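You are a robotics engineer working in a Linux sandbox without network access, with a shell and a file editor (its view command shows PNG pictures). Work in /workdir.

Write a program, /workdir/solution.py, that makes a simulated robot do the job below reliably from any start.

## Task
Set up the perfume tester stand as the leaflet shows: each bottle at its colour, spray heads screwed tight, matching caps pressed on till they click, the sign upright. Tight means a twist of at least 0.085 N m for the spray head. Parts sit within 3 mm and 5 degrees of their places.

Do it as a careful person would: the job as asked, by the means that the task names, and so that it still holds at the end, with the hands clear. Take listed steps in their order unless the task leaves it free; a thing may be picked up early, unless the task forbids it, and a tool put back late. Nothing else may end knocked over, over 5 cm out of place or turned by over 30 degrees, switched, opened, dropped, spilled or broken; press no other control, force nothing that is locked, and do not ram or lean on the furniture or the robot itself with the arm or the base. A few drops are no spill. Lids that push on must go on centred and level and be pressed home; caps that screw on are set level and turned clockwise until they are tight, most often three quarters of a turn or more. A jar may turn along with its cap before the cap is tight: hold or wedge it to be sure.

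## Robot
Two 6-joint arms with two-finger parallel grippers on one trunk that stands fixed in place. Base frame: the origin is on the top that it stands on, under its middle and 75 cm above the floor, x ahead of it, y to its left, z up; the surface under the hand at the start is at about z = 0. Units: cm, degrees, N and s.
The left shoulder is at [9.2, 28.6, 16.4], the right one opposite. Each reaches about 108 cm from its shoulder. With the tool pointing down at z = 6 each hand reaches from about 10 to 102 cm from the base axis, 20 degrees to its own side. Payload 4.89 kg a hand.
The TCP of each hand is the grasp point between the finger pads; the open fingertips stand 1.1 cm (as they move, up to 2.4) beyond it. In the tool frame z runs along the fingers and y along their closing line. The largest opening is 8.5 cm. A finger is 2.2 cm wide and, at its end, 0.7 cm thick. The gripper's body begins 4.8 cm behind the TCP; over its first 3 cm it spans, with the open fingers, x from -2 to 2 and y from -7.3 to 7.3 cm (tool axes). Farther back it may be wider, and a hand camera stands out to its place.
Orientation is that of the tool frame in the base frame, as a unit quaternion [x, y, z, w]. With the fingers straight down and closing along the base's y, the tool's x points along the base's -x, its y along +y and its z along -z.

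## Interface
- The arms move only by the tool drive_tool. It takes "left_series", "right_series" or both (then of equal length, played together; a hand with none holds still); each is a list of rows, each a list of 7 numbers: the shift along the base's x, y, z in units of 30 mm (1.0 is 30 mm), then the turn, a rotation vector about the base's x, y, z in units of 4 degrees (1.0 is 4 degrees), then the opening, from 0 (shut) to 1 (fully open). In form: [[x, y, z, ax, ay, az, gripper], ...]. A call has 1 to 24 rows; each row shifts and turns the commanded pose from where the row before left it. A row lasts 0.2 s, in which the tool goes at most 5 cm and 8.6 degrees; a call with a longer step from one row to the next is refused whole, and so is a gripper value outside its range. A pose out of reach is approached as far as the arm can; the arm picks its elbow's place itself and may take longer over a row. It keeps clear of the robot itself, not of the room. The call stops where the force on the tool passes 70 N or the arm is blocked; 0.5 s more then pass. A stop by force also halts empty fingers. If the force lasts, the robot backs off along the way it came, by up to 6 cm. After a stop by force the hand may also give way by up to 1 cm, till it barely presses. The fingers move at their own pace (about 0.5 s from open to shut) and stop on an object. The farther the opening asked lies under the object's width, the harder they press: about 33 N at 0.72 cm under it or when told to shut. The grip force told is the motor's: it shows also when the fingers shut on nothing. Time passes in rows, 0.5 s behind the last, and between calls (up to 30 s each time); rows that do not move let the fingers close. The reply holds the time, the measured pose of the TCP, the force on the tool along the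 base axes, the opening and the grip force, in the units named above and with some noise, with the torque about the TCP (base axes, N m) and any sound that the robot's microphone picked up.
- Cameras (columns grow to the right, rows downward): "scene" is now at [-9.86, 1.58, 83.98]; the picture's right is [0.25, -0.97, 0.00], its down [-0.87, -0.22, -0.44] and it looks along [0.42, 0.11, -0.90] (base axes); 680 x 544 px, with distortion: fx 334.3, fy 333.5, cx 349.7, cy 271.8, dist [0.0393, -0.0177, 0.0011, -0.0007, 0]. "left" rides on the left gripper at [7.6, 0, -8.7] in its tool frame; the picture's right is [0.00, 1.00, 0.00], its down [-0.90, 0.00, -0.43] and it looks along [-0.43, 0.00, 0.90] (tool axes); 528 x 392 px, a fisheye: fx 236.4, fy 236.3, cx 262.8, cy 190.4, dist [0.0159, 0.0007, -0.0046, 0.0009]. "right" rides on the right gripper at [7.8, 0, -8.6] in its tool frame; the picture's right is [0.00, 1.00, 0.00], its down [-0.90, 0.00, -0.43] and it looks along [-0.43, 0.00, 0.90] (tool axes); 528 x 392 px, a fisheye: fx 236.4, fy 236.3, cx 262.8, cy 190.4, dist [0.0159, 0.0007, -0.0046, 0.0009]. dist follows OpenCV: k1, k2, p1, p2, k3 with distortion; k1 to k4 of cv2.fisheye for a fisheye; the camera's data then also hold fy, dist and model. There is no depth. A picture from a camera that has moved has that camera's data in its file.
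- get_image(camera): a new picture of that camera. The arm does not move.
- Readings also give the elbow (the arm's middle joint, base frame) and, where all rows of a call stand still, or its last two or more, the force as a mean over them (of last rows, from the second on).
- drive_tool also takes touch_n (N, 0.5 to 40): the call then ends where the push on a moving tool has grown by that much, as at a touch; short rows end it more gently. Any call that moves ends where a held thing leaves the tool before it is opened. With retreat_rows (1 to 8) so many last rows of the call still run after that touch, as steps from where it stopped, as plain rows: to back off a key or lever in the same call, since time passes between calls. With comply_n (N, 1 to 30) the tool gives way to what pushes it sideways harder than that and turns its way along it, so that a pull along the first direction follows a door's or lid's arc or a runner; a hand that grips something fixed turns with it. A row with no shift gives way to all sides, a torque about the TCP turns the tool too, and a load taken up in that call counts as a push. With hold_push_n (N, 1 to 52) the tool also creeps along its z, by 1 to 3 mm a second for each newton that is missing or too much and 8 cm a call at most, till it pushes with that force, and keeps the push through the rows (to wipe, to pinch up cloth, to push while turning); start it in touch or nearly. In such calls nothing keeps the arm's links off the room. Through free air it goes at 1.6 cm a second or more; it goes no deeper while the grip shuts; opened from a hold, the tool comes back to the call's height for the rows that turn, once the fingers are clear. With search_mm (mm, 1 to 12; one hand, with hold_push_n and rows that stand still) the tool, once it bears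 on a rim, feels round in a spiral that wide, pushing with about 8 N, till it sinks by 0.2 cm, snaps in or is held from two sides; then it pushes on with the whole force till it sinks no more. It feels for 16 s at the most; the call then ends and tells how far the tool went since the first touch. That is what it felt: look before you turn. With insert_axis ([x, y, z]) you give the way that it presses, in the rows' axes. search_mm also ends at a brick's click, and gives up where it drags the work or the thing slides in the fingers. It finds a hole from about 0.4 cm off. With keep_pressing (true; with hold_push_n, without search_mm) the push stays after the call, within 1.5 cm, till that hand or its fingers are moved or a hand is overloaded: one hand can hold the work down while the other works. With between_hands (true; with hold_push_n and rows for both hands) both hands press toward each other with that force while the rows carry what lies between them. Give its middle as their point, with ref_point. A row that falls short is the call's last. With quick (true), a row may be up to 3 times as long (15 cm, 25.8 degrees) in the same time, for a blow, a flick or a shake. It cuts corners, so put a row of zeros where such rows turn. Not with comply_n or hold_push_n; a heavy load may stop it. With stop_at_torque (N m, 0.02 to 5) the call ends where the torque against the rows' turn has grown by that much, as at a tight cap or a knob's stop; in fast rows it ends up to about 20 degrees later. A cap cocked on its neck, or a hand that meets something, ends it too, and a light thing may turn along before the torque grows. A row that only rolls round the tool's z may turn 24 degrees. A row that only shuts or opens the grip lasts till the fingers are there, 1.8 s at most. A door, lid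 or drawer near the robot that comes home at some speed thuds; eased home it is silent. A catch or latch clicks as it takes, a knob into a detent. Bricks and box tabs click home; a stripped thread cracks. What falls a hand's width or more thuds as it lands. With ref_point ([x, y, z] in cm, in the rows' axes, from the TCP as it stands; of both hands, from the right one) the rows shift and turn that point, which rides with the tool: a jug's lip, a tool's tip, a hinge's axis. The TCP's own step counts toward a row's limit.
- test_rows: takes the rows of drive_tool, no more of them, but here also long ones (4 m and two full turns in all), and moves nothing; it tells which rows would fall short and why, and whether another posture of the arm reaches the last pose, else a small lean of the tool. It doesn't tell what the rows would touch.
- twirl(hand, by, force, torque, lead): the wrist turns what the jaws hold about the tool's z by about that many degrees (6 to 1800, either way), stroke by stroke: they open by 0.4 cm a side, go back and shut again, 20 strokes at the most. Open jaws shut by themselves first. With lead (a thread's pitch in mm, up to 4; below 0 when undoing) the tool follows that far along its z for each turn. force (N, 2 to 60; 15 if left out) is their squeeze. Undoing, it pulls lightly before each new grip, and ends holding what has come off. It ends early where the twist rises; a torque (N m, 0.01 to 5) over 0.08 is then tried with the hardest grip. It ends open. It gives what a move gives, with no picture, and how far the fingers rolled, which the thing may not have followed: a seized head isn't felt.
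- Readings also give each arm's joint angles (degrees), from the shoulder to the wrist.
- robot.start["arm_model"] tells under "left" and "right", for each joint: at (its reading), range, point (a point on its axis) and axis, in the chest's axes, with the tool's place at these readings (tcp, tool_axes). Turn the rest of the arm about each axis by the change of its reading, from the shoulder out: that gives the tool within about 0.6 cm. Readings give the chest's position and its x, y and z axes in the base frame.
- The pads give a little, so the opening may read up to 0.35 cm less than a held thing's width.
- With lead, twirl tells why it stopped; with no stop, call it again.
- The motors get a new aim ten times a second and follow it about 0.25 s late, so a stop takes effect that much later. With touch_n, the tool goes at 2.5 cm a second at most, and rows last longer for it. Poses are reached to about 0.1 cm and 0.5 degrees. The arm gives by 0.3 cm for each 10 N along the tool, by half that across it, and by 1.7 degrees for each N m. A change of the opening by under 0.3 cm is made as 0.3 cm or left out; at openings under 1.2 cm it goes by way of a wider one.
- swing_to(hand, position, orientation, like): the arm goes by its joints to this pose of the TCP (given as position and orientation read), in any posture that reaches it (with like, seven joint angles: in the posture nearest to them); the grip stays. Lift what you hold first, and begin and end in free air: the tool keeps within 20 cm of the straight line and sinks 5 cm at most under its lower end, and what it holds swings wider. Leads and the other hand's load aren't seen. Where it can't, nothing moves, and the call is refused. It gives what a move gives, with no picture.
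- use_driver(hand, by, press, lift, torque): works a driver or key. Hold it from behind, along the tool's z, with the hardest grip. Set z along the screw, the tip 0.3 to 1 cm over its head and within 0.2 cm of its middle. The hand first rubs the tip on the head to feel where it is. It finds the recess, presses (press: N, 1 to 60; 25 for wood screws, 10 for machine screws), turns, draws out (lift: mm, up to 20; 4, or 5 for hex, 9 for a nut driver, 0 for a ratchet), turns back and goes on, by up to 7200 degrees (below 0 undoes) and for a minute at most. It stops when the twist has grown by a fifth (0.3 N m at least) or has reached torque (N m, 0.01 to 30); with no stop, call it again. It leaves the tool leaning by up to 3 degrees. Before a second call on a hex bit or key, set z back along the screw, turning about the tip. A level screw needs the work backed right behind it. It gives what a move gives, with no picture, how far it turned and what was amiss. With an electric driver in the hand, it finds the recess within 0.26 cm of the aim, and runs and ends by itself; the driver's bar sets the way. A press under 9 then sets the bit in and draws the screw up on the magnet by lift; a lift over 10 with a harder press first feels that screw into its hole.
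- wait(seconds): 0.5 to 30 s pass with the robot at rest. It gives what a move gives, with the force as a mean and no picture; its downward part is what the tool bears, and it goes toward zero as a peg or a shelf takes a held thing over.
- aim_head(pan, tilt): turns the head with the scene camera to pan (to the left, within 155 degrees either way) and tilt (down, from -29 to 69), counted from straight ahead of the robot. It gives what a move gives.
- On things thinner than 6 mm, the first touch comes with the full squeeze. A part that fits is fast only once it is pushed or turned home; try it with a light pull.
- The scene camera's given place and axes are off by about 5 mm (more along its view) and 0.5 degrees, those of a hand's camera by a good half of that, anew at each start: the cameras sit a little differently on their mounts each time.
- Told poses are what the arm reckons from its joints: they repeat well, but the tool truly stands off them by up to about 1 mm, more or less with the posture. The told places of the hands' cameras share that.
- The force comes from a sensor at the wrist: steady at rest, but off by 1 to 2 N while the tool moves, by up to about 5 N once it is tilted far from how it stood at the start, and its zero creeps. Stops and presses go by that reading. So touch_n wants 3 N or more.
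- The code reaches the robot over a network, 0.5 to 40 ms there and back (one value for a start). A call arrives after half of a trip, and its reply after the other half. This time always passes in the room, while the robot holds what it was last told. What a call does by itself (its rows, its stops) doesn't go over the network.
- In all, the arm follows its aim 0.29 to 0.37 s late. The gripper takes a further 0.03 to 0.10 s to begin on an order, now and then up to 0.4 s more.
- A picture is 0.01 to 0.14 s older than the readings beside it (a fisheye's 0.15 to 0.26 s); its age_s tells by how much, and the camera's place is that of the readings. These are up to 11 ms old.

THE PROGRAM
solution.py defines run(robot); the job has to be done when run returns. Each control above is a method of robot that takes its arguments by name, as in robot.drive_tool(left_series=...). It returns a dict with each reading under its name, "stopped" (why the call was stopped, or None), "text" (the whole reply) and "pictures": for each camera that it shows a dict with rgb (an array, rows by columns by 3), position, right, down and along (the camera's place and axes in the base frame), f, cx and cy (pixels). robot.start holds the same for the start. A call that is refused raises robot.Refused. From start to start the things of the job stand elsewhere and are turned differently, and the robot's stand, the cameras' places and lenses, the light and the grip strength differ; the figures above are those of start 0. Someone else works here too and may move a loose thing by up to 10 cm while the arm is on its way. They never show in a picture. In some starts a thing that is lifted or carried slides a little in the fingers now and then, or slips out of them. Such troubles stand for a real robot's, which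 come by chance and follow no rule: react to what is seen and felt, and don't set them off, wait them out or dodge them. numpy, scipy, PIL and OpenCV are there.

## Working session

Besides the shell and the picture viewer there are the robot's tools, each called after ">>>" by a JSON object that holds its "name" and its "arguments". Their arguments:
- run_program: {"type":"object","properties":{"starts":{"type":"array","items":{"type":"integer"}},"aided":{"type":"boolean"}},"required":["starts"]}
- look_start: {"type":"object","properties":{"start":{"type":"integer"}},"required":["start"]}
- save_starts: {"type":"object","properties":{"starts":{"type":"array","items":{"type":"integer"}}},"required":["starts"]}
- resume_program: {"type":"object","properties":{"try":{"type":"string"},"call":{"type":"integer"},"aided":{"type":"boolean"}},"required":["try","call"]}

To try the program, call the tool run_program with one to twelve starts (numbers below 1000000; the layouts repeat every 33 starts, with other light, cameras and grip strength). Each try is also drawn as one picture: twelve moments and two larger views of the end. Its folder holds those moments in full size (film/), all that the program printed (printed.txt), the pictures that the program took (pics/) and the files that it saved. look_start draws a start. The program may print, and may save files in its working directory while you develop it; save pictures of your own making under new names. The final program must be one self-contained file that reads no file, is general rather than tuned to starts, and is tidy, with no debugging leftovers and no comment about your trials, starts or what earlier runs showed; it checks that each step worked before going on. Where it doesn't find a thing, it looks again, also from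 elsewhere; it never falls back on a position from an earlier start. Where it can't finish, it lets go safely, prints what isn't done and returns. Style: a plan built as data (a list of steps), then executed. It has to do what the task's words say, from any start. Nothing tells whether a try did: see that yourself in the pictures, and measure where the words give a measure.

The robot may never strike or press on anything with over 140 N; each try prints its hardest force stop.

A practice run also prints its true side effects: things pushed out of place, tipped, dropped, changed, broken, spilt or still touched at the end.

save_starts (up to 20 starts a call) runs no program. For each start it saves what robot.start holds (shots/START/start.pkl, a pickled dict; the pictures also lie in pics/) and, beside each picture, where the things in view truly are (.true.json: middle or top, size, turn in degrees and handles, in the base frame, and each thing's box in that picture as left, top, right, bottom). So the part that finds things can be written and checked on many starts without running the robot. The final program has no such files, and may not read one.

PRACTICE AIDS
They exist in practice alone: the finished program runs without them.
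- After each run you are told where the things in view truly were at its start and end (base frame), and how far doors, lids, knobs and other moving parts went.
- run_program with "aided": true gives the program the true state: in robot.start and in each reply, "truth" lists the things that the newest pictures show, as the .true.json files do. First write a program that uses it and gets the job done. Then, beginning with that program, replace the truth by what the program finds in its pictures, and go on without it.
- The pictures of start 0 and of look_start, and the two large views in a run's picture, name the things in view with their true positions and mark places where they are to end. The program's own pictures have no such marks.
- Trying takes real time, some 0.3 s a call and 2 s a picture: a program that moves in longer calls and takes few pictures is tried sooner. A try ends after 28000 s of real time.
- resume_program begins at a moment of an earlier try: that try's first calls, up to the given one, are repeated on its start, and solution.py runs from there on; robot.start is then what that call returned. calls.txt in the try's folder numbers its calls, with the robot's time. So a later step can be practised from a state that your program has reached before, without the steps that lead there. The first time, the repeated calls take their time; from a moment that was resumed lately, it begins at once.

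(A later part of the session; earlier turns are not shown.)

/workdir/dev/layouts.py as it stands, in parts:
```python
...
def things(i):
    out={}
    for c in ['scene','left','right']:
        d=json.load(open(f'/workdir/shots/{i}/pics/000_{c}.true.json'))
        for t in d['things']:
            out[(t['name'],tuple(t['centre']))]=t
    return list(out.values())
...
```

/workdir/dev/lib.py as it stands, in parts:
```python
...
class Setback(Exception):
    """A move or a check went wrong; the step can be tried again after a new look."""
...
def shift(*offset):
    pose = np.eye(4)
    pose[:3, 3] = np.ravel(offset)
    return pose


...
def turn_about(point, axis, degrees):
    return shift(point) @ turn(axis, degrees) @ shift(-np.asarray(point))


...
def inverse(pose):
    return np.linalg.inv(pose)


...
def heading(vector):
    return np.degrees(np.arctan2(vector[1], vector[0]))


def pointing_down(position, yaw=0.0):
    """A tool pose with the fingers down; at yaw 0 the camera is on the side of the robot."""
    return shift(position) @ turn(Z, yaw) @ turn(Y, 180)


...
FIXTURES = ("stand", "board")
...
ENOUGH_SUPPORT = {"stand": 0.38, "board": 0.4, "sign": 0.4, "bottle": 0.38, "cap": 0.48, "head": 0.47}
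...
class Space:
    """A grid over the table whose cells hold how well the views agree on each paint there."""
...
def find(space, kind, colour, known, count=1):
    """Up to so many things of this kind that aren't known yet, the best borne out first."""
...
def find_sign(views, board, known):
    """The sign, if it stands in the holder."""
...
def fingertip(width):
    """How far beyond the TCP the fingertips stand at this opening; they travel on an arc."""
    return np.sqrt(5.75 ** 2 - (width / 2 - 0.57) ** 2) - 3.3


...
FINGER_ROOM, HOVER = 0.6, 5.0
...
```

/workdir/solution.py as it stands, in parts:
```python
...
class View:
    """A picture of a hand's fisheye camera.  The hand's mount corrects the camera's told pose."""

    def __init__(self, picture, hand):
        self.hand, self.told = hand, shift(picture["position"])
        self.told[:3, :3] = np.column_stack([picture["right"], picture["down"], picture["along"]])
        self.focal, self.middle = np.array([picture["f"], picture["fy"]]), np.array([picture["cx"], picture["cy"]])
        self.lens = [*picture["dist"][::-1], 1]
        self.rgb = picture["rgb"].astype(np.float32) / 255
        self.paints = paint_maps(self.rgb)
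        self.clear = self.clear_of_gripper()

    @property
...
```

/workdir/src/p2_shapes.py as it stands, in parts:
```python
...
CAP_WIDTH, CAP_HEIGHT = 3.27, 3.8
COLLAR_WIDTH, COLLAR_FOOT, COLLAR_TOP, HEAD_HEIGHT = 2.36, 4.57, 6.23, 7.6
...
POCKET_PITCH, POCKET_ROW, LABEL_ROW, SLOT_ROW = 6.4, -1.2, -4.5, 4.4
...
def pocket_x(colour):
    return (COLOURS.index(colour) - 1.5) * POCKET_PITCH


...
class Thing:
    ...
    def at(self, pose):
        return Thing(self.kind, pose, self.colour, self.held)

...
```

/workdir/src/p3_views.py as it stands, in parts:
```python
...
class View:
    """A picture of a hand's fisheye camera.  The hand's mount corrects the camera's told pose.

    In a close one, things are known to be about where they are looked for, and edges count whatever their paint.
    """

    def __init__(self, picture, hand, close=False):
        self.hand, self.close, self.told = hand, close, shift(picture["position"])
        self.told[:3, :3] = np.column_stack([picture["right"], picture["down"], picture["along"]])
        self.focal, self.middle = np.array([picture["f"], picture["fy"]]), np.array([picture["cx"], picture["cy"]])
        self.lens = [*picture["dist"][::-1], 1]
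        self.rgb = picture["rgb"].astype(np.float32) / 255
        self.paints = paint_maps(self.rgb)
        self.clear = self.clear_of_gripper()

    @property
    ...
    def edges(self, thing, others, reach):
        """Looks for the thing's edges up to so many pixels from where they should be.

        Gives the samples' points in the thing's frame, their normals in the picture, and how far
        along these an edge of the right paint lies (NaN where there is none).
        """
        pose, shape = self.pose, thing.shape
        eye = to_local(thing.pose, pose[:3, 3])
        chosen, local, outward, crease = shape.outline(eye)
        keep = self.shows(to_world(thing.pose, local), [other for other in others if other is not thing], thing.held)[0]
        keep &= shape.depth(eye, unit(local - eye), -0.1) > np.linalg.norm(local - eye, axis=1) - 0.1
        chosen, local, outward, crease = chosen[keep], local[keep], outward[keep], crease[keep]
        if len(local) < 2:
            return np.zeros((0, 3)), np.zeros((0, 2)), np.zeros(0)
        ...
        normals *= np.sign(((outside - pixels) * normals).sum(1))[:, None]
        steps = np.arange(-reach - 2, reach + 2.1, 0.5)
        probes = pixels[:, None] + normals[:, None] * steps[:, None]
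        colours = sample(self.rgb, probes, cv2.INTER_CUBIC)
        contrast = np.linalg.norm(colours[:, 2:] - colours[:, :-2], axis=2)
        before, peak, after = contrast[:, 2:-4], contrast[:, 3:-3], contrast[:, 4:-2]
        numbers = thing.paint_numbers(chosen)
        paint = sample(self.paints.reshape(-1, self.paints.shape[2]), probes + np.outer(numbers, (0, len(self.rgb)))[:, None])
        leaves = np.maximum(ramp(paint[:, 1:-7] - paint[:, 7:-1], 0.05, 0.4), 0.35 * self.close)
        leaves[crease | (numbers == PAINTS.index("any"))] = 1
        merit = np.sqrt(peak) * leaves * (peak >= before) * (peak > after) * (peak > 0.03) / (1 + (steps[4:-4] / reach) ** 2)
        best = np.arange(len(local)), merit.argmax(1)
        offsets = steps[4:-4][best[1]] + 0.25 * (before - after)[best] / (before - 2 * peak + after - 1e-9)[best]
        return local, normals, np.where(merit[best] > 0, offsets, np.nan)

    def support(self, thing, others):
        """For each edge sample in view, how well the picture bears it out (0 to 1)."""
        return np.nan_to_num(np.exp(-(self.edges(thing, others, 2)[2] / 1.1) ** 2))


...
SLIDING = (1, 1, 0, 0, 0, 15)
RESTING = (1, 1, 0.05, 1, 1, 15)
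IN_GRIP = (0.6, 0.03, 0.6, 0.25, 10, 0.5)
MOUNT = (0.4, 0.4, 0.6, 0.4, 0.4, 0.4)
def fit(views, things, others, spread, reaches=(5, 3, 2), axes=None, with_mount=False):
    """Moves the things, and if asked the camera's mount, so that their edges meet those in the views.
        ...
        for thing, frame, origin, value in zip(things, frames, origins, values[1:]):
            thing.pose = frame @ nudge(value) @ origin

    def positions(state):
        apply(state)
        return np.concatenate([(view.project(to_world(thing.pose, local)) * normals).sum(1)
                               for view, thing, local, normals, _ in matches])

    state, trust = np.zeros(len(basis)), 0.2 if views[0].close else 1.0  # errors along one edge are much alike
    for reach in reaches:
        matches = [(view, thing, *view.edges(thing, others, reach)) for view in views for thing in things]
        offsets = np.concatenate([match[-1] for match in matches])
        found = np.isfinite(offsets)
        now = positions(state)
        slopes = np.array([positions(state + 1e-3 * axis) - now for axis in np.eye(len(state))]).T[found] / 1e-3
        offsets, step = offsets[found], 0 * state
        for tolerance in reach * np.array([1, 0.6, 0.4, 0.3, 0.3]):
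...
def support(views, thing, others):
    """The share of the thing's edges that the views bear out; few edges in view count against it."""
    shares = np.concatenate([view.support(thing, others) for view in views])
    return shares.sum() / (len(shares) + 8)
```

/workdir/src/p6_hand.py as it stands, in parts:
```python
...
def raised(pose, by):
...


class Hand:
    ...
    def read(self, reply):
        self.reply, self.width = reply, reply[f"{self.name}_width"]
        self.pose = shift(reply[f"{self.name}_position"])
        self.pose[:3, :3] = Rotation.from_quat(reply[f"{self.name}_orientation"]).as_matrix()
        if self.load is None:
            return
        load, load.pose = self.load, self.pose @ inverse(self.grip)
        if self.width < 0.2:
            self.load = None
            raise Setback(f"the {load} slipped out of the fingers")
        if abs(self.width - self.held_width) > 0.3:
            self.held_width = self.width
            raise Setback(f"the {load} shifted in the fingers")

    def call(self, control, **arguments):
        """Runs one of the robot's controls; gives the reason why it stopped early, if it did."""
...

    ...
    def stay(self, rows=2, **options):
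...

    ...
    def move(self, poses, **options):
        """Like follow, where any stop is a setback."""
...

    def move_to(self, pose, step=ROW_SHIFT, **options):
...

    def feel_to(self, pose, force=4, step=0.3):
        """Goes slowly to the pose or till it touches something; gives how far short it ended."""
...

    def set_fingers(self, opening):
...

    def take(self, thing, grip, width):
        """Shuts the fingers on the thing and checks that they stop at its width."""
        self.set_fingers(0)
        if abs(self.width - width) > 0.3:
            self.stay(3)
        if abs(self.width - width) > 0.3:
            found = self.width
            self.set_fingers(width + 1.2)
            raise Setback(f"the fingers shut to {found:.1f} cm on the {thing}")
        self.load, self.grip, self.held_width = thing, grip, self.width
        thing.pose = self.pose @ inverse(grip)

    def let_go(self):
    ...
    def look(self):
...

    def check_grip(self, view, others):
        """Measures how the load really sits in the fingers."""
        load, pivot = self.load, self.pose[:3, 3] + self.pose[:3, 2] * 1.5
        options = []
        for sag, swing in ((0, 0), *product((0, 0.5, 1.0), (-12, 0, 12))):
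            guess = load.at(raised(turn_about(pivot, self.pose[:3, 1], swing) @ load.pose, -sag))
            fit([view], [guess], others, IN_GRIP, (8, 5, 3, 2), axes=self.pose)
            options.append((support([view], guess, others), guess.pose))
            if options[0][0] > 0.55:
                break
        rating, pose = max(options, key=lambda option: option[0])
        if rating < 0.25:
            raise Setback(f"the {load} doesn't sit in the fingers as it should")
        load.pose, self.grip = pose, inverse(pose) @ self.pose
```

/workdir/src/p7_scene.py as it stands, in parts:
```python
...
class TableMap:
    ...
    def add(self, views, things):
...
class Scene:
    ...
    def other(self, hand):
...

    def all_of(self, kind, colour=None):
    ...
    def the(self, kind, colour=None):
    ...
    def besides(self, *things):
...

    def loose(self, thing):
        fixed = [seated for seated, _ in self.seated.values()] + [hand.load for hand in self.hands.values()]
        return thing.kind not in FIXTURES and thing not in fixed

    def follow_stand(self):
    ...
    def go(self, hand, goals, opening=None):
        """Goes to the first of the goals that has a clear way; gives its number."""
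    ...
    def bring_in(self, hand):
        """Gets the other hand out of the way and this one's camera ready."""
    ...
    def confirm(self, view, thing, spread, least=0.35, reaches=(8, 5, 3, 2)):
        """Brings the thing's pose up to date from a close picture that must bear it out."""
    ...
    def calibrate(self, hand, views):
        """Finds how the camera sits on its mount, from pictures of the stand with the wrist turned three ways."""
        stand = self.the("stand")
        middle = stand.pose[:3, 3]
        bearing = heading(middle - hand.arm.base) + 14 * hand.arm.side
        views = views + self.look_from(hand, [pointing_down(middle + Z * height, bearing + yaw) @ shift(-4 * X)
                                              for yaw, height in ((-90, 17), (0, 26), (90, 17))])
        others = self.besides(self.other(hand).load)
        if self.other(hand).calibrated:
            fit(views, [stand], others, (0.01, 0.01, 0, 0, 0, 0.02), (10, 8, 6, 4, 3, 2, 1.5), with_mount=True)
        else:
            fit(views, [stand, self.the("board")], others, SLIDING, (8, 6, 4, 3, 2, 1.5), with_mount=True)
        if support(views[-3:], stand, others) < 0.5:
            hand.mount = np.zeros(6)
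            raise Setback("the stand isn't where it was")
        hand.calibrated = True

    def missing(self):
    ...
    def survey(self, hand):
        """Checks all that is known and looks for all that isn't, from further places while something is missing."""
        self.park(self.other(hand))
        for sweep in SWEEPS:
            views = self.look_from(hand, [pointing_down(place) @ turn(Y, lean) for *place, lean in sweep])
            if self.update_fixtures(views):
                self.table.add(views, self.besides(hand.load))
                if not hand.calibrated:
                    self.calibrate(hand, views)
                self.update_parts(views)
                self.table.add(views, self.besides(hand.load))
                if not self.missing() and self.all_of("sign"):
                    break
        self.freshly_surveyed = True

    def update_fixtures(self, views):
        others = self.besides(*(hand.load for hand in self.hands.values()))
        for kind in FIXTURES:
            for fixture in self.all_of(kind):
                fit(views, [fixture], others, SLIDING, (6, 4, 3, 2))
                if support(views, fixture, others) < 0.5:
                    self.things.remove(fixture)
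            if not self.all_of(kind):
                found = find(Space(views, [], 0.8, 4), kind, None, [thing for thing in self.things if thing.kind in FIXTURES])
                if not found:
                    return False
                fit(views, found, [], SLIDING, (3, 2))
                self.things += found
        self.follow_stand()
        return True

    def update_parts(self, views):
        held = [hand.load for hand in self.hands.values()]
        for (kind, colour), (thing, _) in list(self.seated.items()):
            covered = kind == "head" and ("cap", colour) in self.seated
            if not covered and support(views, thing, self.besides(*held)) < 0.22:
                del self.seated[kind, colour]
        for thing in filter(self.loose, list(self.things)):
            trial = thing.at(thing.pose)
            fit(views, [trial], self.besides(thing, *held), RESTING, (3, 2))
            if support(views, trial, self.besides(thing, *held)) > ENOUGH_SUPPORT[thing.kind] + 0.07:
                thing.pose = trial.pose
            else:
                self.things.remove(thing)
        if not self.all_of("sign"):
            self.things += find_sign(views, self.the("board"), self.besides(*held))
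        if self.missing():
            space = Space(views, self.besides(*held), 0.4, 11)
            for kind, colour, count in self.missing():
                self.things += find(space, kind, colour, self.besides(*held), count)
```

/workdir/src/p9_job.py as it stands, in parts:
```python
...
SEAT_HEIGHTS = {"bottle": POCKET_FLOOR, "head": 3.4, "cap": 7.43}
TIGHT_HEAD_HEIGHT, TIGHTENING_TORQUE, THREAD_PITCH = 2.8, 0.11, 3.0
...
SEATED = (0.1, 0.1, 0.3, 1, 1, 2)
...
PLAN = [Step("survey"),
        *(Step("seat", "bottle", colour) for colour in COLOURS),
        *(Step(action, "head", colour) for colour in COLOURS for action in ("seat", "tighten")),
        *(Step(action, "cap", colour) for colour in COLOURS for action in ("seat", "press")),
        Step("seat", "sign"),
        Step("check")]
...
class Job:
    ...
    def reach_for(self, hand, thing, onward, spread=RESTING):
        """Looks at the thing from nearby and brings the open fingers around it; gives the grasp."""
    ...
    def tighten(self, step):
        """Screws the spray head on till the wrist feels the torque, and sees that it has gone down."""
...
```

```bash
cd /workdir && cat src/p9_job.py dev/hooks.py dev/short.py dev/mk.sh dev/rv.py
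```

```text
# ---------------------------------------------------------------------------------- the job

SEAT_HEIGHTS = {"bottle": POCKET_FLOOR, "head": 3.4, "cap": 7.43}
TIGHT_HEAD_HEIGHT, TIGHTENING_TORQUE, THREAD_PITCH = 2.8, 0.11, 3.0
SLOT_DEPTH = STAND_TOP - SLOT_FLOOR
SEATED = (0.1, 0.1, 0.3, 1, 1, 2)


@dataclass(frozen=True)
class Step:
    action: str
    kind: str = None
    colour: str = None

    def __str__(self):
        return f"{self.action} the {Thing(self.kind, None, self.colour)}" if self.kind else self.action


PLAN = [Step("survey"),
        *(Step("seat", "bottle", colour) for colour in COLOURS),
        *(Step(action, "head", colour) for colour in COLOURS for action in ("seat", "tighten")),
        *(Step(action, "cap", colour) for colour in COLOURS for action in ("seat", "press")),
        Step("seat", "sign"),
        Step("check")]
TRIES_PER_STEP = 6


def seat_in_stand(kind, colour):
    return shift(0, SLOT_ROW, SLOT_FLOOR) if kind == "sign" else shift(pocket_x(colour), POCKET_ROW, SEAT_HEIGHTS[kind])


def nearest_spin(thing, pose):
    """The pose, spun as the thing allows, that differs least from how the thing is turned now."""
    poses = pose @ spins(thing.kind)
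    return poses[np.linalg.norm(turn_between(thing.pose, poses), axis=1).argmin()]


def sits_at(thing, pose, distance=0.25, angle=4):
    return (np.linalg.norm(thing.centre - thing.at(pose).centre) < distance
            and angle_between(thing.axis, pose[:3, 2]) < angle)


class Job:
    """The actions that the plan's steps name, and what they are made of."""

    def __init__(self, robot):
        self.scene, self.done = Scene(robot), set()
        self.left, self.right = self.scene.hands["left"], self.scene.hands["right"]

    # ------------------------------------------------------------------------------ moving parts

    def reach_for(self, hand, thing, onward, spread=RESTING):
        """Looks at the thing from nearby and brings the open fingers around it; gives the grasp."""
        scene, choices = self.scene, grasps(thing.kind)

        def ranked():
            tools, costs = grasp_costs(scene, hand, thing, squared_up(thing), choices)
            costs += onward[:, None] + 0.0008 * np.abs(np.nan_to_num(hand.arm.joints(tools.reshape(-1, 4, 4))[:, 5])).reshape(costs.shape)
            order = [np.unravel_index(k, costs.shape) for k in np.argsort(costs, axis=None)[:12] if costs.flat[k] < np.inf]
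            if not order:
                raise Setback(f"there is no room to grasp the {thing}")
            return [(choices[index[0]], tools[index]) for index in order]

        scene.bring_in(hand)
        view = scene.look_at(hand, thing, ranked()[0][1])
        scene.confirm(view, thing, spread)
        scene.check_neighbours(view, thing)
        hover = shift(way_out(thing.pose) * HOVER)
        for grasp, tool in ranked():
            if scene.route(hand, hover @ tool, grasp.opening):
                scene.go(hand, [hover @ tool], grasp.opening)
                if hand.feel_to(tool, force=6, step=0.5) > 0.35:
                    hand.move_to(hover @ tool, 1.5)
                    raise Setback(f"the fingers met something on their way to the {thing}")
                return grasp
        raise Setback(f"there is no clear way to the {thing}")

    def pick(self, hand, thing, onward):
        grasp = self.reach_for(hand, thing, onward)
        lift = shift(way_out(thing.pose) * HOVER)
        hand.take(thing, grasp.pose, grasp.width)
        self.scene.freshly_surveyed = False
        hand.move_to(lift @ hand.pose, 1.0)

    def carry_over(self, hand, places):
        """Takes the load to just above the best of the places; gives that place."""
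        scene, load, options = self.scene, hand.load, []
        for place in places:
            tools, costs = grasp_costs(scene, hand, load, place, [Grasp(hand.grip, hand.held_width, 0)])
            costs += 0.0008 * np.abs(np.nan_to_num(hand.arm.joints(tools[0])[:, 5]))
            options += [(cost, tool, place) for cost, tool in zip(costs[0], tools[0]) if cost < np.inf]
        options = sorted(options, key=lambda option: option[0])[:12]
        number = scene.go(hand, (raised(tool, scene.headroom(load, place)) for _, tool, place in options))
        return options[number][2]

    def release(self, hand):
        hand.let_go()
        hand.move_to(raised(hand.pose, HOVER + 1), 1.5)

    def set_down(self, hand, places):
        """Puts the load down at one of the places, by touch."""
        load, place = hand.load, self.carry_over(hand, places)
        view = hand.look()
        hand.check_grip(view, self.scene.besides(load))
        goal = nearest_spin(load, place) @ hand.grip
        hand.move_to(raised(goal, hand.pose[2, 3] - goal[2, 3]))
        hand.feel_to(raised(goal, 0.6), step=0.5)
        hand.feel_to(raised(goal, -0.15), step=0.15)
        self.release(hand)
        load.pose = nearest_spin(load, place)

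    def line_up(self, hand, fixture, place_of):
        """Brings the load exactly over its place, measuring both in one picture; gives the tool's pose there."""
        scene, load = self.scene, hand.load
        for _ in range(3):
            view = hand.look()
            hand.check_grip(view, scene.besides(load))
            scene.confirm(view, fixture, SLIDING)
            scene.follow_stand()
            goal = nearest_spin(load, place_of()) @ hand.grip
            before, above = hand.pose, raised(goal, scene.headroom(load, place_of()))
            hand.move_to(above)
            if np.linalg.norm((above - before)[:2, 3]) < 0.25 and np.linalg.norm(turn_between(before, above)) < 2:
                break
        return goal

    def lower_part(self, hand, goal, slack, push):
        """Lowers the load to the goal, feeling for the way in if it lands on a rim; tells whether it is in."""
        hand.feel_to(raised(goal, -0.1))
        if hand.pose[2, 3] - goal[2, 3] > slack:
            hand.stay(3, hold_push_n=push, search_mm=3, insert_axis=[0, 0, -1])
        return hand.pose[2, 3] - goal[2, 3] <= slack

    def lower_sign(self, hand, goal, depth):
        """Slips one corner of the sign into the slot, then the rest; tells whether it is in."""
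        seat, corner = goal @ inverse(hand.grip), np.array([SIGN_WIDTH / 2, 0, 0])

        def tool(inward, across, sunk, slant):
            return seat @ shift(-inward, across, depth - sunk) @ turn_about(corner, Y, slant) @ hand.grip

        hand.move_to(tool(0.35, 0, -0.4, 4), 1.0)
        feeling = [tool(0.35, across, sunk, 4) for sunk, across in zip(np.linspace(-0.15, 0.35, 15), np.resize((0, 0.12, 0.12, 0, -0.12, -0.12), 15))]
        hand.follow(np.array(feeling + [tool(0.35, 0, 0.6, 4), tool(0.1, 0, 0.6, 4), tool(-0.15, 0, 0.6, 4)]), touch_n=10)
        hand.follow(np.array([tool(-0.1, 0, 0.6, slant) for slant in (3, 2, 1, 0)]), touch_n=8)
        hand.feel_to(tool(0, 0, depth + 0.1, 0), force=8, step=0.2)
        return hand.pose[2, 3] - goal[2, 3] < 0.3

    def insert(self, hand, fixture, place_of):
        """Puts the load into its place on the fixture and lets go."""
        load = hand.load
        self.carry_over(hand, [place_of()])
        for _ in range(3):
            goal = self.line_up(hand, fixture, place_of)
            above = hand.pose
            if load.kind == "sign":
                inside = self.lower_sign(hand, goal, SLOT_DEPTH if fixture.kind == "stand" else HOLDER_TOP - BOARD_TOP)
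            else:
                inside = self.lower_part(hand, goal, *{"bottle": (0.4, 10), "head": (0.6, 6), "cap": (0.8, 8)}[load.kind])
            if inside:
                return self.release(hand)
            hand.move_to(raised(hand.pose, above[2, 3] - hand.pose[2, 3]), 1.0)
        raise Setback(f"the {load} won't go into its place")

    def return_sign(self, hand):
        board = self.scene.the("board")
        self.scene.bring_in(hand)
        self.insert(hand, board, lambda: holder_place(board))

    def free_from_behind_sign(self, parts):
        """The right hand holds the sign aside while the left takes out the parts that it was over."""
        scene, sign = self.scene, self.scene.the("sign")
        self.pick(self.right, sign, np.array([grasp.cost for grasp in grasps("sign")]))
        spots = sorted(scene.table.free_spots(scene.besides(sign), 8), key=lambda spot: spot[1])
        scene.go(self.right, (shift(spot + Z * 0.8) @ turn(Z, yaw) @ self.right.grip for spot in spots for yaw in (-90, 0, 180, 90)))
        while parts:
            moves = {part: plan_move_aside(scene, part, self.left) for part in parts}
            part = min(parts, key=lambda part: moves[part].cost)
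            if moves[part].cost == np.inf:
                break
            self.pick(self.left, part, moves[part].onward)
            self.set_down(self.left, [moves[part].destination])
            parts.remove(part)
        self.return_sign(self.right)

    def best_move(self, thing, seat):
        move = plan_moves(self.scene, thing, seat, [self.left])
        if move.cost > 5 * MOVE_COST:
            move = plan_moves(self.scene, thing, seat, [self.left, self.right])
        return move

    # ------------------------------------------------------------------------------ the steps

    def survey(self, _step=None):
        self.scene.survey(self.left)
        self.done -= {step for step in PLAN if step.kind and (step.kind, step.colour) not in self.scene.seated}

    def seat(self, step):
        """Brings a part to its place in the stand, by way of other places where it can't go there at once."""
        scene, local = self.scene, seat_in_stand(step.kind, step.colour)
        stand = scene.the("stand")
        parts = list(filter(scene.loose, scene.all_of(step.kind, None if step.kind == "head" else step.colour)))
        if not parts:
            raise Setback(f"the {Thing(step.kind, None, step.colour)} is nowhere to be seen")
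        own = np.array([grasp.cost for grasp in grasps(step.kind)])
        thing = min(parts, key=lambda part: -1 if sits_at(part, stand.pose @ local, 0.5) else
                    (place_costs(scene, self.left, part, squared_up(part)) + own).min())
        for _ in range(5):
            if sits_at(thing, stand.pose @ local, 0.5 if step.kind == "head" else 0.25):
                scene.seated[step.kind, step.colour] = thing, local
                return scene.follow_stand()
            move = self.best_move(thing, stand.pose @ local)
            if move.cost == np.inf and step.kind != "sign" and scene.the("sign").distance(thing.centre) < 6:
                self.free_from_behind_sign([part for part in parts if scene.the("sign").distance(part.centre) < 6])
            elif move.cost == np.inf:
                raise Setback(f"there is no room to grasp the {thing}")
            else:
                self.pick(move.hand, thing, move.onward)
                if move.last:
                    self.insert(move.hand, stand, lambda: stand.pose @ local)
                    thing.pose = nearest_spin(thing, stand.pose @ local)
                    scene.confirm(move.hand.look(), thing, SEATED, 0.25, (5, 3, 2))
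                else:
                    self.set_down(move.hand, [move.destination])
        raise Setback(f"the {thing} isn't in its place")

    def tighten(self, step):
        """Screws the spray head on till the wrist feels the torque, and sees that it has gone down."""
        scene, hand, (head, _) = self.scene, self.left, self.scene.seated[step.kind, step.colour]
        grasp = self.reach_for(hand, head, np.where([grasp.lean for grasp in grasps("head")], np.inf, 0), SEATED)
        for _ in range(4):
            stopped = hand.call("twirl", hand=hand.name, by=360, force=15, torque=TIGHTENING_TORQUE, lead=THREAD_PITCH)
            if stopped:
                break
        hand.opening = grasp.opening
        hand.move_to(raised(hand.pose, HOVER + 1), 1.5)
        if "torque" not in (stopped or ""):
            raise Setback(f"the {head} hasn't come tight: {stopped or 'it turns freely'}")
        tight = shift(pocket_x(step.colour), POCKET_ROW, TIGHT_HEAD_HEIGHT)
        head.pose = scene.the("stand").pose @ tight
        scene.confirm(hand.look(), head, SEATED, 0.25, (8, 5, 3, 2))
        if not sits_at(head, scene.the("stand").pose @ tight, 0.3):
            raise Setback(f"the {head} is stiff, but not down on its bottle")
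        scene.seated[step.kind, step.colour] = head, tight

    def press(self, step):
        """Presses the cap with the shut fingertips till it clicks."""
        scene, hand, (cap, _) = self.scene, self.left, self.scene.seated[step.kind, step.colour]
        scene.bring_in(hand)
        top = to_world(cap.pose, Z * (CAP_HEIGHT + fingertip(0)))
        tools = [pointing_down(top, heading(-hand.pose[:3, 0]) + yaw) for yaw in (0, 90, -90, 180)]
        tool = tools[scene.go(hand, [raised(tool, 2.5) for tool in tools], 0)]
        hand.feel_to(raised(tool, -0.3))
        for force in (10, 20, 35, 50):
            hand.stay(6, hold_push_n=force)
            if "click" in hand.reply["text"]:
                break
        hand.move_to(raised(tool, 2.5), 1.0)

    def check(self, _step):
        """Looks the finished stand over; what isn't in its place goes back on the plan."""
        self.survey()

    # ------------------------------------------------------------------------------ setbacks

    def empty_hands(self):
        for hand in (self.left, self.right):
            if hand.load is not None:
                self.scene.survey(hand)
                if hand.load.kind == "sign":
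                    self.return_sign(hand)
                else:
                    self.set_down(hand, resting_places(self.scene, hand.load))

    def finish(self):
        for hand in (self.right, self.left):
            self.scene.park(hand)


def run(robot):
    job, setbacks, troubled = Job(robot), dict.fromkeys(PLAN, 0), False
    while step := next((step for step in PLAN if step not in job.done), None):
        try:
            if troubled:
                job.empty_hands()
                job.survey()
                troubled = False
            else:
                getattr(job, step.action)(step)
                job.done.add(step)
        except Setback as setback:
            print(f"{step}: {setback}")
            setbacks[step] += 1
            troubled = True
            if setbacks[step] >= TRIES_PER_STEP:
                break
    job.finish()
    undone = [str(step) for step in PLAN if step not in job.done]
    print("Not done: " + ", ".join(undone) if undone else "The tester stand is set up.")

# ======== dev hooks (not part of the final program)
import pickle as _pk, time as _tm
_LOG=[]
def _fmt(t): return '%s(%.2f,%.2f,%.2f|%.0f)'%(t,*t.centre,tilt(t.pose))
def dump_scene(scene,name='scene.pkl',start=None):
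    _pk.dump(dict(things=[(t.kind,t.colour,t.pose) for t in scene.things],bare=scene.table.bare,room=scene.table.room,mounts={k:h.mount for k,h in scene.hands.items()},
        poses={k:h.pose for k,h in scene.hands.items()},start={k:v for k,v in start.items() if k!='pictures'},eyes={k:start['pictures'][k]['position'] for k in scene.hands}),open(name,'wb'))
_look=Hand.look
def _logged_look(self):
    r=self.robot.get_image(camera=self.name); pic=r['pictures'][self.name]
    _LOG.append((getattr(self,'tag',''),self.name,self.pose.copy(),self.width,pic,r.get('truth'),self.mount.copy(),
        [(t.kind,t.colour,t.pose.copy()) for t in _SCENE[0].things] if _SCENE else [],None if self.load is None else (self.load.kind,self.load.colour,self.load.pose.copy())))
    v=View(pic,self); v.number=len(_LOG)-1; v.truth=r.get('truth'); return v
Hand.look=_logged_look
_SCENE=[]
_init=Scene.__init__
def _scene_init(self,robot): _init(self,robot); _SCENE[:]=[self]
Scene.__init__=_scene_init
def save_log(robot): _pk.dump(({k:v for k,v in robot.start.items() if k!='pictures'},_LOG),open('log.pkl','wb'))
_call=Hand.call
_SKIP=('left_','right_','time','chest','head pan','left joints','right joints')
def _logged_call(self,control,**kw):
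    try: return _call(self,control,**kw)
    finally:
        r=self.reply; ex=[l[:70] for l in r['text'].split('\n') if not l.startswith(_SKIP) and l.strip()]
        if ex or 'hold_push_n' in kw: print('   .',r['time'],control if control!='drive_tool' else {k:v for k,v in kw.items() if 'series' not in k and k!='insert_axis'},'z%.2f'%self.pose[2,3],'F',r[self.name+'_force'],ex)
Hand.call=_logged_call
_confirm=Scene.confirm
def _logged_confirm(self,view,thing,*a,**k):
    P=thing.pose; c=thing.centre
    try: _confirm(self,view,thing,*a,**k)
    finally: print('   v%d'%view.number,thing,'d',(thing.centre-c).round(2),'%.1f'%np.linalg.norm(turn_between(P,thing.pose)),'s%.2f'%support([view],thing,self.besides(thing)),_terr(view,thing))
def _terr(view,thing):
    T=[np.array(t['centre']) for t in view.truth or [] if ('head' in t['name'] and thing.kind=='head') or (thing.kind in('stand','sign','board') and t['name'].endswith(thing.kind)) or (thing.colour and t['name'].startswith(thing.colour) and t['name'].endswith('cap')==(thing.kind=='cap'))]
    return 'err %s'%(thing.centre-min(T,key=lambda c:np.linalg.norm(c-thing.centre))).round(2) if T else ''
Scene.confirm=_logged_confirm
_cg=Hand.check_grip
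def _logged_cg(self,view,others):
    P=self.load.pose; c=self.load.centre
    try: _cg(self,view,others)
    finally: print('   v%d'%view.number,'grip',self.load,'d',((self.load.centre-c)@self.pose[:3,:3]).round(2),(turn_between(P,self.load.pose)@self.pose[:3,:3]).round(1),'s%.2f'%support([view],self.load,others),_terr(view,self.load))
Hand.check_grip=_logged_cg
def _wrap(cls,name,show):
    f=getattr(cls,name)
    def g(self,*a,**k):
        s=show(self,*a)
        if s: print(s)
        return f(self,*a,**k)
    setattr(cls,name,g)
_T0=_tm.time()
def _now(): return 't%.0f/w%.0f'%(max(h.reply['time'] for h in _SCENE[0].hands.values()),_tm.time()-_T0)
for _n in ('seat','tighten','press','check'): _wrap(Job,_n,lambda s,st:'## %s %s'%(st,_now()))
_wrap(Hand,'take',lambda s,t,g,w:'  take %s %s lean %.0f/%.0f w%.1f'%(s.name,_fmt(t),180-tilt(s.pose),180-tilt(g),w))
_wrap(Hand,'let_go',lambda s:'  let go %s'%_fmt(s.load))
_sv=Scene.survey
def _logged_sv(self,hand):
    _sv(self,hand); print('## surveyed',_now(),'v',len(_LOG),'missing',self.missing(),'sign',len(self.all_of('sign')),'seated',len(self.seated))
    dump_scene(self,'scene%d.pkl'%len(_LOG),hand.robot.start)
Scene.survey=_logged_sv
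_run=run
def run(robot):
    np.set_printoptions(suppress=True,linewidth=200)
    import sys,io
    out=sys.stdout; buf=open('trace.txt','w',buffering=1); sys.stdout=buf
    try: _run(robot)
    except BaseException:
        import traceback; traceback.print_exc(file=buf)
    finally:
        print('END',_now()); sys.stdout=out; buf.close(); save_log(robot)
        print(''.join(l for l in open('trace.txt') if not l.startswith(('  ','##')))[-1200:])
PLAN[:]=[s for s in PLAN if s.colour in (None,'pink')]
cd /workdir; sh dev/build.sh; cat dev/lib.py dev/hooks.py $1 > solution.py; python -c "import solution"
import sys,glob; sys.path.insert(0,'/workdir/dev')
from data import *; from mont import *; from lib import *
np.set_printoptions(linewidth=200,suppress=True,precision=2)
_C={}
def log(run):
    if run not in _C: _C[run]=load(glob.glob('/workdir/runs/%s*'%run)[0])[1]
    return _C[run]
def get(run,n):
    l=log(run)[n]; h=FakeHand(); h.pose,h.width,h.mount=l[2],l[3],l[6]
    v=View(l[4],h,True); v.truth=l[5]; things=[Thing(k,P,c) for k,c,P in l[7]]
    held=None if l[8] is None else [t for t in things if np.allclose(t.pose,l[8][2])][0]
    if held: held.held=True
    return v,things,held
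def crop(v,show,others,centre,half=65,s=3,mask=True):
    im=draw(v,show,s,others)
    if mask:
        cs,_=cv2.findContours(cv2.resize(v.clear.astype(np.uint8),None,fx=s,fy=s,interpolation=0),cv2.RETR_LIST,cv2.CHAIN_APPROX_NONE); cv2.drawContours(im,cs,-1,(0,160,0),1)
    x,y=(v.project(centre[None])[0]*s).astype(int); im=cv2.copyMakeBorder(im,half*s,half*s,half*s,half*s,cv2.BORDER_CONSTANT)
    return im[y:y+2*half*s,x:x+2*half*s]
def nearest(things,kind,p): return min((t for t in things if t.kind==kind),key=lambda t:np.linalg.norm(t.centre-p))
if __name__=='__main__':
    ims=[]
    for a in sys.argv[2:]:
        n,_,k=a.partition(':'); v,T,held=get(sys.argv[1],int(n)); t=held if not k else nearest(T,k,to_world(v.hand.pose,Z*8))
        ims.append(crop(v,[t],T,to_world(t.pose,Z*5) if t.kind=='head' else t.centre))
    mont(ims,3,1)
```

```bash
cd /workdir && head -c 6000 runs/012_start0/trace.txt; ls runs/012_start0; cat dev/build.sh; sed -n 1,60p dev/data.py
```

```text
## surveyed t49/w99 v 10 missing [] sign 1 seated 0
## seat the pink bottle t49/w99
   v10 pink bottle d [0.04 0.02 0.03] 0.5 s0.73 err [ 0.15 -0.06  0.03]
  take left pink bottle(28.15,20.34,4.63|0) lean 0/0 w3.6
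   v11 grip pink bottle d [0.09 0.1  0.1 ] [0.1 0.7 0.3] s0.63 err [ 0.1  -0.1  -0.05]
   v11 stand d [ 0.   -0.02  0.  ] 0.0 s0.92 err [ 0.11 -0.11  0.  ]
  let go pink bottle(37.17,-16.36,4.96|0)
   v12 pink bottle d [-0.04  0.03  0.01] 0.5 s0.68 err [ 0.05 -0.04  0.01]
## seat the pink spray head t92/w177
   v13 spray head d [ 0.05  0.06 -0.  ] 0.4 s0.50 err [ 0.16 -0.01  0.03]
  take left spray head(34.96,20.39,5.03|0) lean 0/0 w2.4
   v14 grip spray head d [-0.09  0.04  0.47] [-0.  6.  0.] s0.40 err [ 0.14 -0.12 -0.38]
   v14 stand d [0.05 0.01 0.  ] 0.0 s0.94 err [ 0.16 -0.1   0.  ]
   v15 grip spray head d [ 0.04  0.01 -0.32] [ 0.1 -5.1  0. ] s0.35 err [ 0.19 -0.08  0.  ]
   v15 stand d [-0.04 -0.01  0.  ] 0.0 s0.94 err [ 0.12 -0.11  0.  ]
   v16 grip spray head d [0.04 0.   0.25] [ 0.   4.8 -0. ] s0.52 err [ 0.11 -0.04 -0.3 ]
   v16 stand d [0.01 0.02 0.  ] 0.0 s0.93 err [ 0.13 -0.09  0.  ]
   . 119.9 {'touch_n': 4} z11.55 F [1.0, -0.5, 0.6] ['stopped in row 23 (left hand): the force on the tool changed by as muc']
  let go spray head(37.16,-16.38,7.65|0)
   v17 spray head d [-0.01  0.   -0.1 ] 0.2 s0.35 err [ 0.1  -0.04 -0.8 ]
## tighten the pink spray head t123/w254
   v18 spray head d [-0.18  0.07 -0.03] 0.7 s0.45 err [-0.07  0.03 -0.73]
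   . 151.1 twirl z10.30 F [0.5, -0.7, 0.1] ['fingers rolled: 360.0', 'strokes: 3']
   . 178.9 twirl z10.05 F [1.1, -0.5, 0.6] ['fingers rolled: 360.0', 'strokes: 3']
   . 202.8 twirl z9.92 F [0.5, -1.0, 0.5] ['fingers rolled: 128.0', 'strokes: 3', 'stopped: the twist at the wrist rose to the torque asked for']
   v19 spray head d [0. 0. 0.] 0.0 s0.36 err [ 0.11 -0.04 -0.  ]
tighten the pink spray head: the spray head isn't where it was
## surveyed t226/w461 v 27 missing [] sign 1 seated 2
## tighten the pink spray head t226/w461
   v27 spray head d [ 0.01 -0.03 -0.13] 0.1 s0.41 err [ 0.1  -0.1   0.47]
   . 249.3 twirl z10.68 F [0.9, -0.8, -0.4] ['fingers rolled: 0.0', 'strokes: 2', 'stopped: the twist at the wrist rose to the torque asked for']
   v28 spray head d [ 0.03 -0.01 -0.01] 0.1 s0.53 err [ 0.11 -0.08 -0.01]
## seat the pink cap t251/w507
   v29 pink cap d [ 0.04  0.07 -0.  ] 0.3 s0.77 err [ 0.11 -0.03  0.02]
  take left pink cap(23.01,26.57,2.72|0) lean 0/0 w3.3
   v30 grip pink cap d [-0.35  0.01  0.45] [-0.   9.6  0. ] s0.53 err [ 0.31 -0.31 -0.39]
   v30 stand d [0.03 0.01 0.  ] 0.0 s0.90 err [ 0.12 -0.1   0.  ]
   v31 grip pink cap d [-0.    0.01  0.04] [-0.  -1.2  0. ] s0.60 err [ 0.35 -0.34 -0.27]
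   v31 stand d [-0.01 -0.    0.  ] 0.0 s0.93 err [ 0.12 -0.1   0.  ]
   . 276.0 {'touch_n': 4} z12.87 F [0.4, -0.4, 0.8] ['stopped in row 15 (left hand): the force on the tool changed by as muc']
  let go pink cap(37.25,-16.40,9.97|0)
   v32 pink cap d [-0.08  0.07 -0.27] 0.0 s0.30 err [ 0.32 -0.29 -0.84]
   v33 pink cap d [0. 0. 0.] 0.0 s0.05 err [ 0.32 -0.29 -0.84]
seat the pink cap: the pink cap isn't where it was
## surveyed t303/w615 v 41 missing [] sign 1 seated 1
## seat the pink spray head t303/w615
   v41 spray head d [0. 0. 0.] 0.0 s0.30 err [ 0.13 -0.09  0.07]
seat the pink spray head: the spray head isn't where it was
## surveyed t330/w660 v 49 missing [] sign 1 seated 1
## seat the pink spray head t330/w660
   v49 spray head d [0. 0. 0.] 0.0 s0.33 err [ 0.19 -0.06  0.07]
seat the pink spray head: the spray head isn't where it was
## surveyed t351/w698 v 57 missing [] sign 1 seated 1
## seat the pink spray head t351/w698
   v57 spray head d [0. 0. 0.] 0.0 s0.27 err [ 0.18 -0.09  0.07]
seat the pink spray head: the spray head isn't where it was
## surveyed t372/w737 v 65 missing [] sign 1 seated 1
## seat the pink spray head t372/w737
   v65 spray head d [0. 0. 0.] 0.0 s0.29 err [ 0.19 -0.07  0.07]
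seat the pink spray head: the spray head isn't where it was
## surveyed t393/w775 v 73 missing [] sign 1 seated 1
## seat the pink spray head t393/w775
   v73 spray head d [0. 0. 0.] 0.0 s0.29 err [ 0.22 -0.06  0.07]
seat the pink spray head: the spray head isn't where it was
## surveyed t414/w812 v 81 missing [] sign 1 seated 1
## seat the pink spray head t414/w812
   v81 spray head d [0. 0. 0.] 0.0 s0.35 err [ 0.21 -0.03  0.07]
seat the pink spray head: the spray head isn't where it was
Not done: seat the pink spray head, tighten the pink spray head, seat the pink cap, press the pink cap, seat the sign, check
END t422/w824
calls.txt
film
film.png
log.pkl
pics
printed.txt
scene10.pkl
scene27.pkl
scene41.pkl
scene49.pkl
scene57.pkl
scene65.pkl
scene73.pkl
scene81.pkl
solution.py
trace.txt
cd /workdir; cat src/p1_geometry.py src/p2_shapes.py src/p3_views.py $(ls src/p[4-9]*.py) > dev/lib.py
import sys,pickle,glob,re; sys.path.insert(0,'/workdir/dev')
import numpy as np
from scipy.spatial.transform import Rotation as Rot
RUNS=sorted(glob.glob('/workdir/runs/010_*')+glob.glob('/workdir/runs/011_*'))
H={'bottle':7.6,'cap':3.8,'head':7.6,'sign':15,'stand':3.6}
def kind_of(n):
    if n=='tester stand': return 'stand',None
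    if n=='scent sign': return 'sign',None
    if n=='spray head': return 'head',None
    if n=='tester parts board': return 'board',None
    if n=='tester stand leaflet': return 'leaflet',None
    if n.endswith('tester cap'): return 'cap',n.split()[0]
    if n.endswith(' tester'): return 'bottle',n.split()[0]
    return None,None
def true_pose(t):
    k,c=kind_of(t['name']); P=np.eye(4); ce=np.array(t['centre'],float)
    if k in H:
        P[:3,:3]=Rot.from_euler('ZX',[t['yaw'],t['tilt']],degrees=True).as_matrix(); P[:3,3]=ce-P[:3,2]*H[k]/2
    else:
        P[:3,:3]=Rot.from_euler('Z',t['yaw']+90,degrees=True).as_matrix(); P[:3,3]=ce*[1,1,0]
    return P
def truths(lists):
    out={}
    for L in lists:
        for t in L or []:
            k,c=kind_of(t['name'])
            if k: out[(k,c,tuple(np.round(t['centre'],0)) if k=='head' else 0)]=(k,c,true_pose(t))
    return list(out.values())
def load(r): return pickle.load(open(r+'/log.pkl','rb'))
class FakeHand:
    def __init__(s): s.mount=np.zeros(6)
def views_of(L,hand=None):
    import lib
    hand=hand or FakeHand(); out=[]
    for l in L:
        hand.pose,hand.width=l[2],l[3]; out.append(lib.View(l[4],hand))
    return out
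def draw(v,things,s=2,others=None,crop=None):
    import lib,cv2
    im=cv2.resize((v.rgb[:,:,::-1]*255).astype(np.uint8),None,fx=s,fy=s,interpolation=cv2.INTER_CUBIC)
    for t in things:
        loc,n,o=v.edges(t,others or things,2)
        for q,oo in zip(v.project(lib.to_world(t.pose,loc)),o):
            cv2.circle(im,tuple(int(x) for x in np.round((q+0.5)*s-0.5)),1,(0,0,0) if np.isnan(oo) else ((0,0,255) if abs(oo)<1 else (255,255,0)),-1)
    return im
```

```bash
cd /workdir && python - <<'EOF'
import re
def sub(path, old, new, count=1):
    s=open(path).read(); assert old in s, (path, old); open(path,'w').write(s.replace(old,new,count))
p='src/p3_views.py'
sub(p,'''    """A picture of a hand's fisheye camera.  The hand's mount corrects the camera's told pose.

    In a close one, things are known to be about where they are looked for, and edges count whatever their paint.
    """

    def __init__(self, picture, hand, close=False):
        self.hand, self.close, self.told = hand, close, shift(picture["position"])''',
'''    """A picture of a hand's fisheye camera.  The hand's mount corrects the camera's told pose."""

    def __init__(self, picture, hand):
        self.hand, self.told = hand, shift(picture["position"])''')
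sub(p,'''        along these an edge of the right paint lies (NaN where there is none).
''','''        along these an edge of the right paint lies (NaN where there is none).  What the hand holds
        may show against its own paint, so there any edge counts a little.
''')
sub(p,'0.35 * self.close','0.35 * thing.held')
sub(p,'0.2 if views[0].close else 1.0  # errors along one edge are much alike','0.2 if len(views) == 1 else 1.0  # errors in one picture are much alike')
sub(p,'IN_GRIP = (0.6, 0.03, 0.6, 0.25, 10, 0.5)','IN_GRIP = (0.12, 0.05, 0.3, 0.2, 2, 0.5)\nSLID_IN_GRIP = (0.5, 0.05, 0.5, 0.2, 10, 0.5)')
p='src/p6_hand.py'
sub(p,'''            self.load = None
            raise Setback(f"the {load} slipped''','''            load.held, self.load = False, None
            raise Setback(f"the {load} slipped''')
sub(p,'''        thing.pose = self.pose @ inverse(grip)
''','''        thing.pose, thing.held = self.pose @ inverse(grip), True
''')
sub(p,'''        self.load = None
        self.set_fingers(self.held''','''        self.load.held, self.load = False, None
        self.set_fingers(self.held''')
s=open(p).read(); i=s.index('    def check_grip')
s=s[:i]+'''    def check_grip(self, view, others):
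        """Measures how the load really sits in the fingers: much as it was, or clearly slid."""
        load, pivot = self.load, self.pose[:3, 3] + self.pose[:3, 2] * 1.5

        def fitted(pose, spread, reaches):
            guess = load.at(pose)
            fit([view], [guess], others, spread, reaches, axes=self.pose)
            return support([view], guess, others), guess.pose

        rating, pose = fitted(load.pose, IN_GRIP, (6, 4, 3, 2))
        if rating < 0.55:
            slid = [fitted(raised(turn_about(pivot, self.pose[:3, 1], swing) @ load.pose, -sag), SLID_IN_GRIP, (8, 5, 3, 2))
                    for sag, swing in product((0, 0.5, 1.0), (-12, 0, 12))]
            rating, pose = max((rating + 0.08, pose), *slid, key=lambda option: option[0])
        if rating < 0.35:
            raise Setback(f"the {load} doesn't sit in the fingers as it should")
        load.pose, self.grip = pose, inverse(pose) @ self.pose
'''
open(p,'w').write(s)
p='src/p7_scene.py'
sub(p,'''        fixed = [seated for seated, _ in self.seated.values()] + [hand.load for hand in self.hands.values()]
        return thing.kind not in FIXTURES and thing not in fixed
''','''        return not (thing.held or thing.kind in FIXTURES or thing in [seated for seated, _ in self.seated.values()])
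''')
s=open(p).read(); i=s.index('    def update_fixtures')
s=s[:i]+'''    def update_fixtures(self, views):
        for kind in FIXTURES:
            for fixture in self.all_of(kind):
                fit(views, [fixture], self.at_rest(), SLIDING, (6, 4, 3, 2))
                if support(views, fixture, self.at_rest()) < 0.5:
                    self.things.remove(fixture)
            if not self.all_of(kind):
                found = find(Space(views, [], 0.8, 4), kind, None, [thing for thing in self.things if thing.kind in FIXTURES])
                if not found:
                    return False
                fit(views, found, [], SLIDING, (3, 2))
                self.things += found
        self.follow_stand()
        return True

    def update_parts(self, views):
        for place, (thing, _) in list(self.seated.items()):
            shares = np.concatenate([view.support(thing, self.at_rest()) for view in views])
            if thing.kind != "head" and len(shares) > 40 and shares.mean() < 0.22:  # heads are checked by touch
                del self.seated[place]
        for thing in filter(self.loose, list(self.things)):
            trial = thing.at(thing.pose)
            fit(views, [trial], self.at_rest(thing), RESTING, (3, 2))
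            if support(views, trial, self.at_rest(thing)) > ENOUGH_SUPPORT[thing.kind] + 0.07:
                thing.pose = trial.pose
            else:
                self.things.remove(thing)
        if not self.all_of("sign"):
            self.things += find_sign(views, self.the("board"), self.at_rest())
        if self.missing():
            space = Space(views, self.at_rest(), 0.4, 11)
            for kind, colour, count in self.missing():
                self.things += find(space, kind, colour, self.at_rest(), count)


'''
s=s.replace('''    def loose(self, thing):''','''    def at_rest(self, but=None):
        return [thing for thing in self.besides(but) if not thing.held]

    def loose(self, thing):''')
s=s.replace('self.table.add(views, self.besides(hand.load))','self.table.add(views, self.at_rest())')
s=s.replace('''        others = self.besides(self.other(hand).load)
''','''        others = self.at_rest()
''')
open(p,'w').write(s)

p='src/p9_job.py'
s=open(p).read()
s=s.replace('TIGHT_HEAD_HEIGHT, TIGHTENING_TORQUE, THREAD_PITCH = 2.8, 0.11, 3.0','TIGHT_HEAD_HEIGHT, TIGHTENING_TORQUE, THREAD_PITCH, LEAST_TURN = 2.8, 0.11, 2.5, 200')
s=s.replace('def reach_for(self, hand, thing, onward, spread=RESTING):','def reach_for(self, hand, thing, onward):').replace('scene.confirm(view, thing, spread)','scene.confirm(view, thing, RESTING)')
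s=s.replace('"head": (0.6, 6)','"head": (0.3, 6)')
s=s.replace('''                    scene.confirm(move.hand.look(), thing, SEATED, 0.25, (5, 3, 2))
''','''                    if step.kind != "head":
                        scene.confirm(move.hand.look(), thing, SEATED, 0.25, (5, 3, 2))
''')
i=s.index('    def tighten'); j=s.index('    # ------------------------------------------------------------------------------ setbacks')
s=s[:i]+'''    def tighten(self, step):
        """Screws the spray head on till the wrist feels the torque, which mustn't come too soon."""
        scene, hand, (head, _) = self.scene, self.left, self.scene.seated[step.kind, step.colour]
        tool = self.hover_over(hand, step.colour, SEAT_HEIGHTS["head"] + COLLAR_FOOT + 0.4, COLLAR_WIDTH, 2 * FINGER_ROOM)
        hand.feel_to(tool, force=6, step=0.5)
        turned, stopped = 0, None
        for _ in range(3):
            stopped = hand.call("twirl", hand=hand.name, by=360, force=15, torque=TIGHTENING_TORQUE, lead=THREAD_PITCH)
            turned += hand.reply["fingers rolled"]
            if stopped:
                break
        hand.move_to(raised(hand.pose, HOVER + 1), 1.5)
        if "torque" not in (stopped or ""):
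            raise Setback(f"the {head} hasn't come tight: {stopped or 'it turns freely'}")
        scene.seated[step.kind, step.colour] = head, shift(pocket_x(step.colour), POCKET_ROW, TIGHT_HEAD_HEIGHT)
        scene.follow_stand()

    def press(self, step):
        """Presses the cap with the shut fingertips till it clicks."""
        hand = self.left
        tool = self.hover_over(hand, step.colour, SEAT_HEIGHTS["cap"] + CAP_HEIGHT, 0, 0)
        hand.feel_to(raised(tool, -0.3))
        for force in (10, 20, 35, 50):
            hand.stay(6, hold_push_n=force)
            if "click" in hand.reply["text"]:
                break
        hand.move_to(raised(tool, 2.5), 1.0)

    def check(self, step):
        """Looks the finished stand over; what isn't in its place goes back on the plan."""
        self.survey()
        if self.done | {step} != set(PLAN):
            raise Setback("not all is in its place")

'''+s[j:]
s=s.replace('''    def return_sign(self, hand):''','''    def hover_over(self, hand, colour, height, width, room):
        """Brings the fingers over a pocket; gives the tool's pose with their tips at this height, shut to this width."""
        scene, stand = self.scene, self.scene.the("stand")
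        scene.bring_in(hand)
        point, yaw = (pocket_x(colour), POCKET_ROW, height + fingertip(width)), heading(-hand.pose[:3, 0] @ stand.pose[:3, :3])
        tools = [pointing_down(point, yaw + offset) for offset in (0, 90, -90, 180)]
        tool = tools[scene.go(hand, [raised(stand.pose @ tool, HOVER) for tool in tools], width + room)]
        scene.confirm(hand.look(), stand, SLIDING)
        scene.follow_stand()
        hand.move_to(raised(stand.pose @ tool, HOVER))
        return stand.pose @ tool

    def return_sign(self, hand):''')
open(p,'w').write(s)
sub('dev/rv.py','View(l[4],h,True)','View(l[4],h)')
EOF
sh dev/mk.sh dev/short.py && grep -n "fingers rolled" -r runs/00*/printed.txt | head -3
```

```text
runs/005_start0/printed.txt:47:twirl t 115.3 [24.27, -16.4, 10.53] [-89.6  -0.2   0.3] F [0.6, -0.6, -0.6] T [0.09, 0.08, 0.0] w 3.57 0.0 None ['fingers rolled: 360.0', 'strokes: 4'] ['fingers rolled', 'strokes']
runs/005_start0/printed.txt:53:twirl t 151.2 [24.3, -16.46, 10.27] [-86.6  -0.1   0.4] F [0.7, -0.7, -0.1] T [0.1, 0.11, 0.0] w 3.57 0.0 the twist at the wrist rose to the torque asked for ['fingers rolled: 316.0', 'strokes: 5', 'stopped: the twist at the wrist rose to the torque asked for'] ['fingers rolled', 'strokes']
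```

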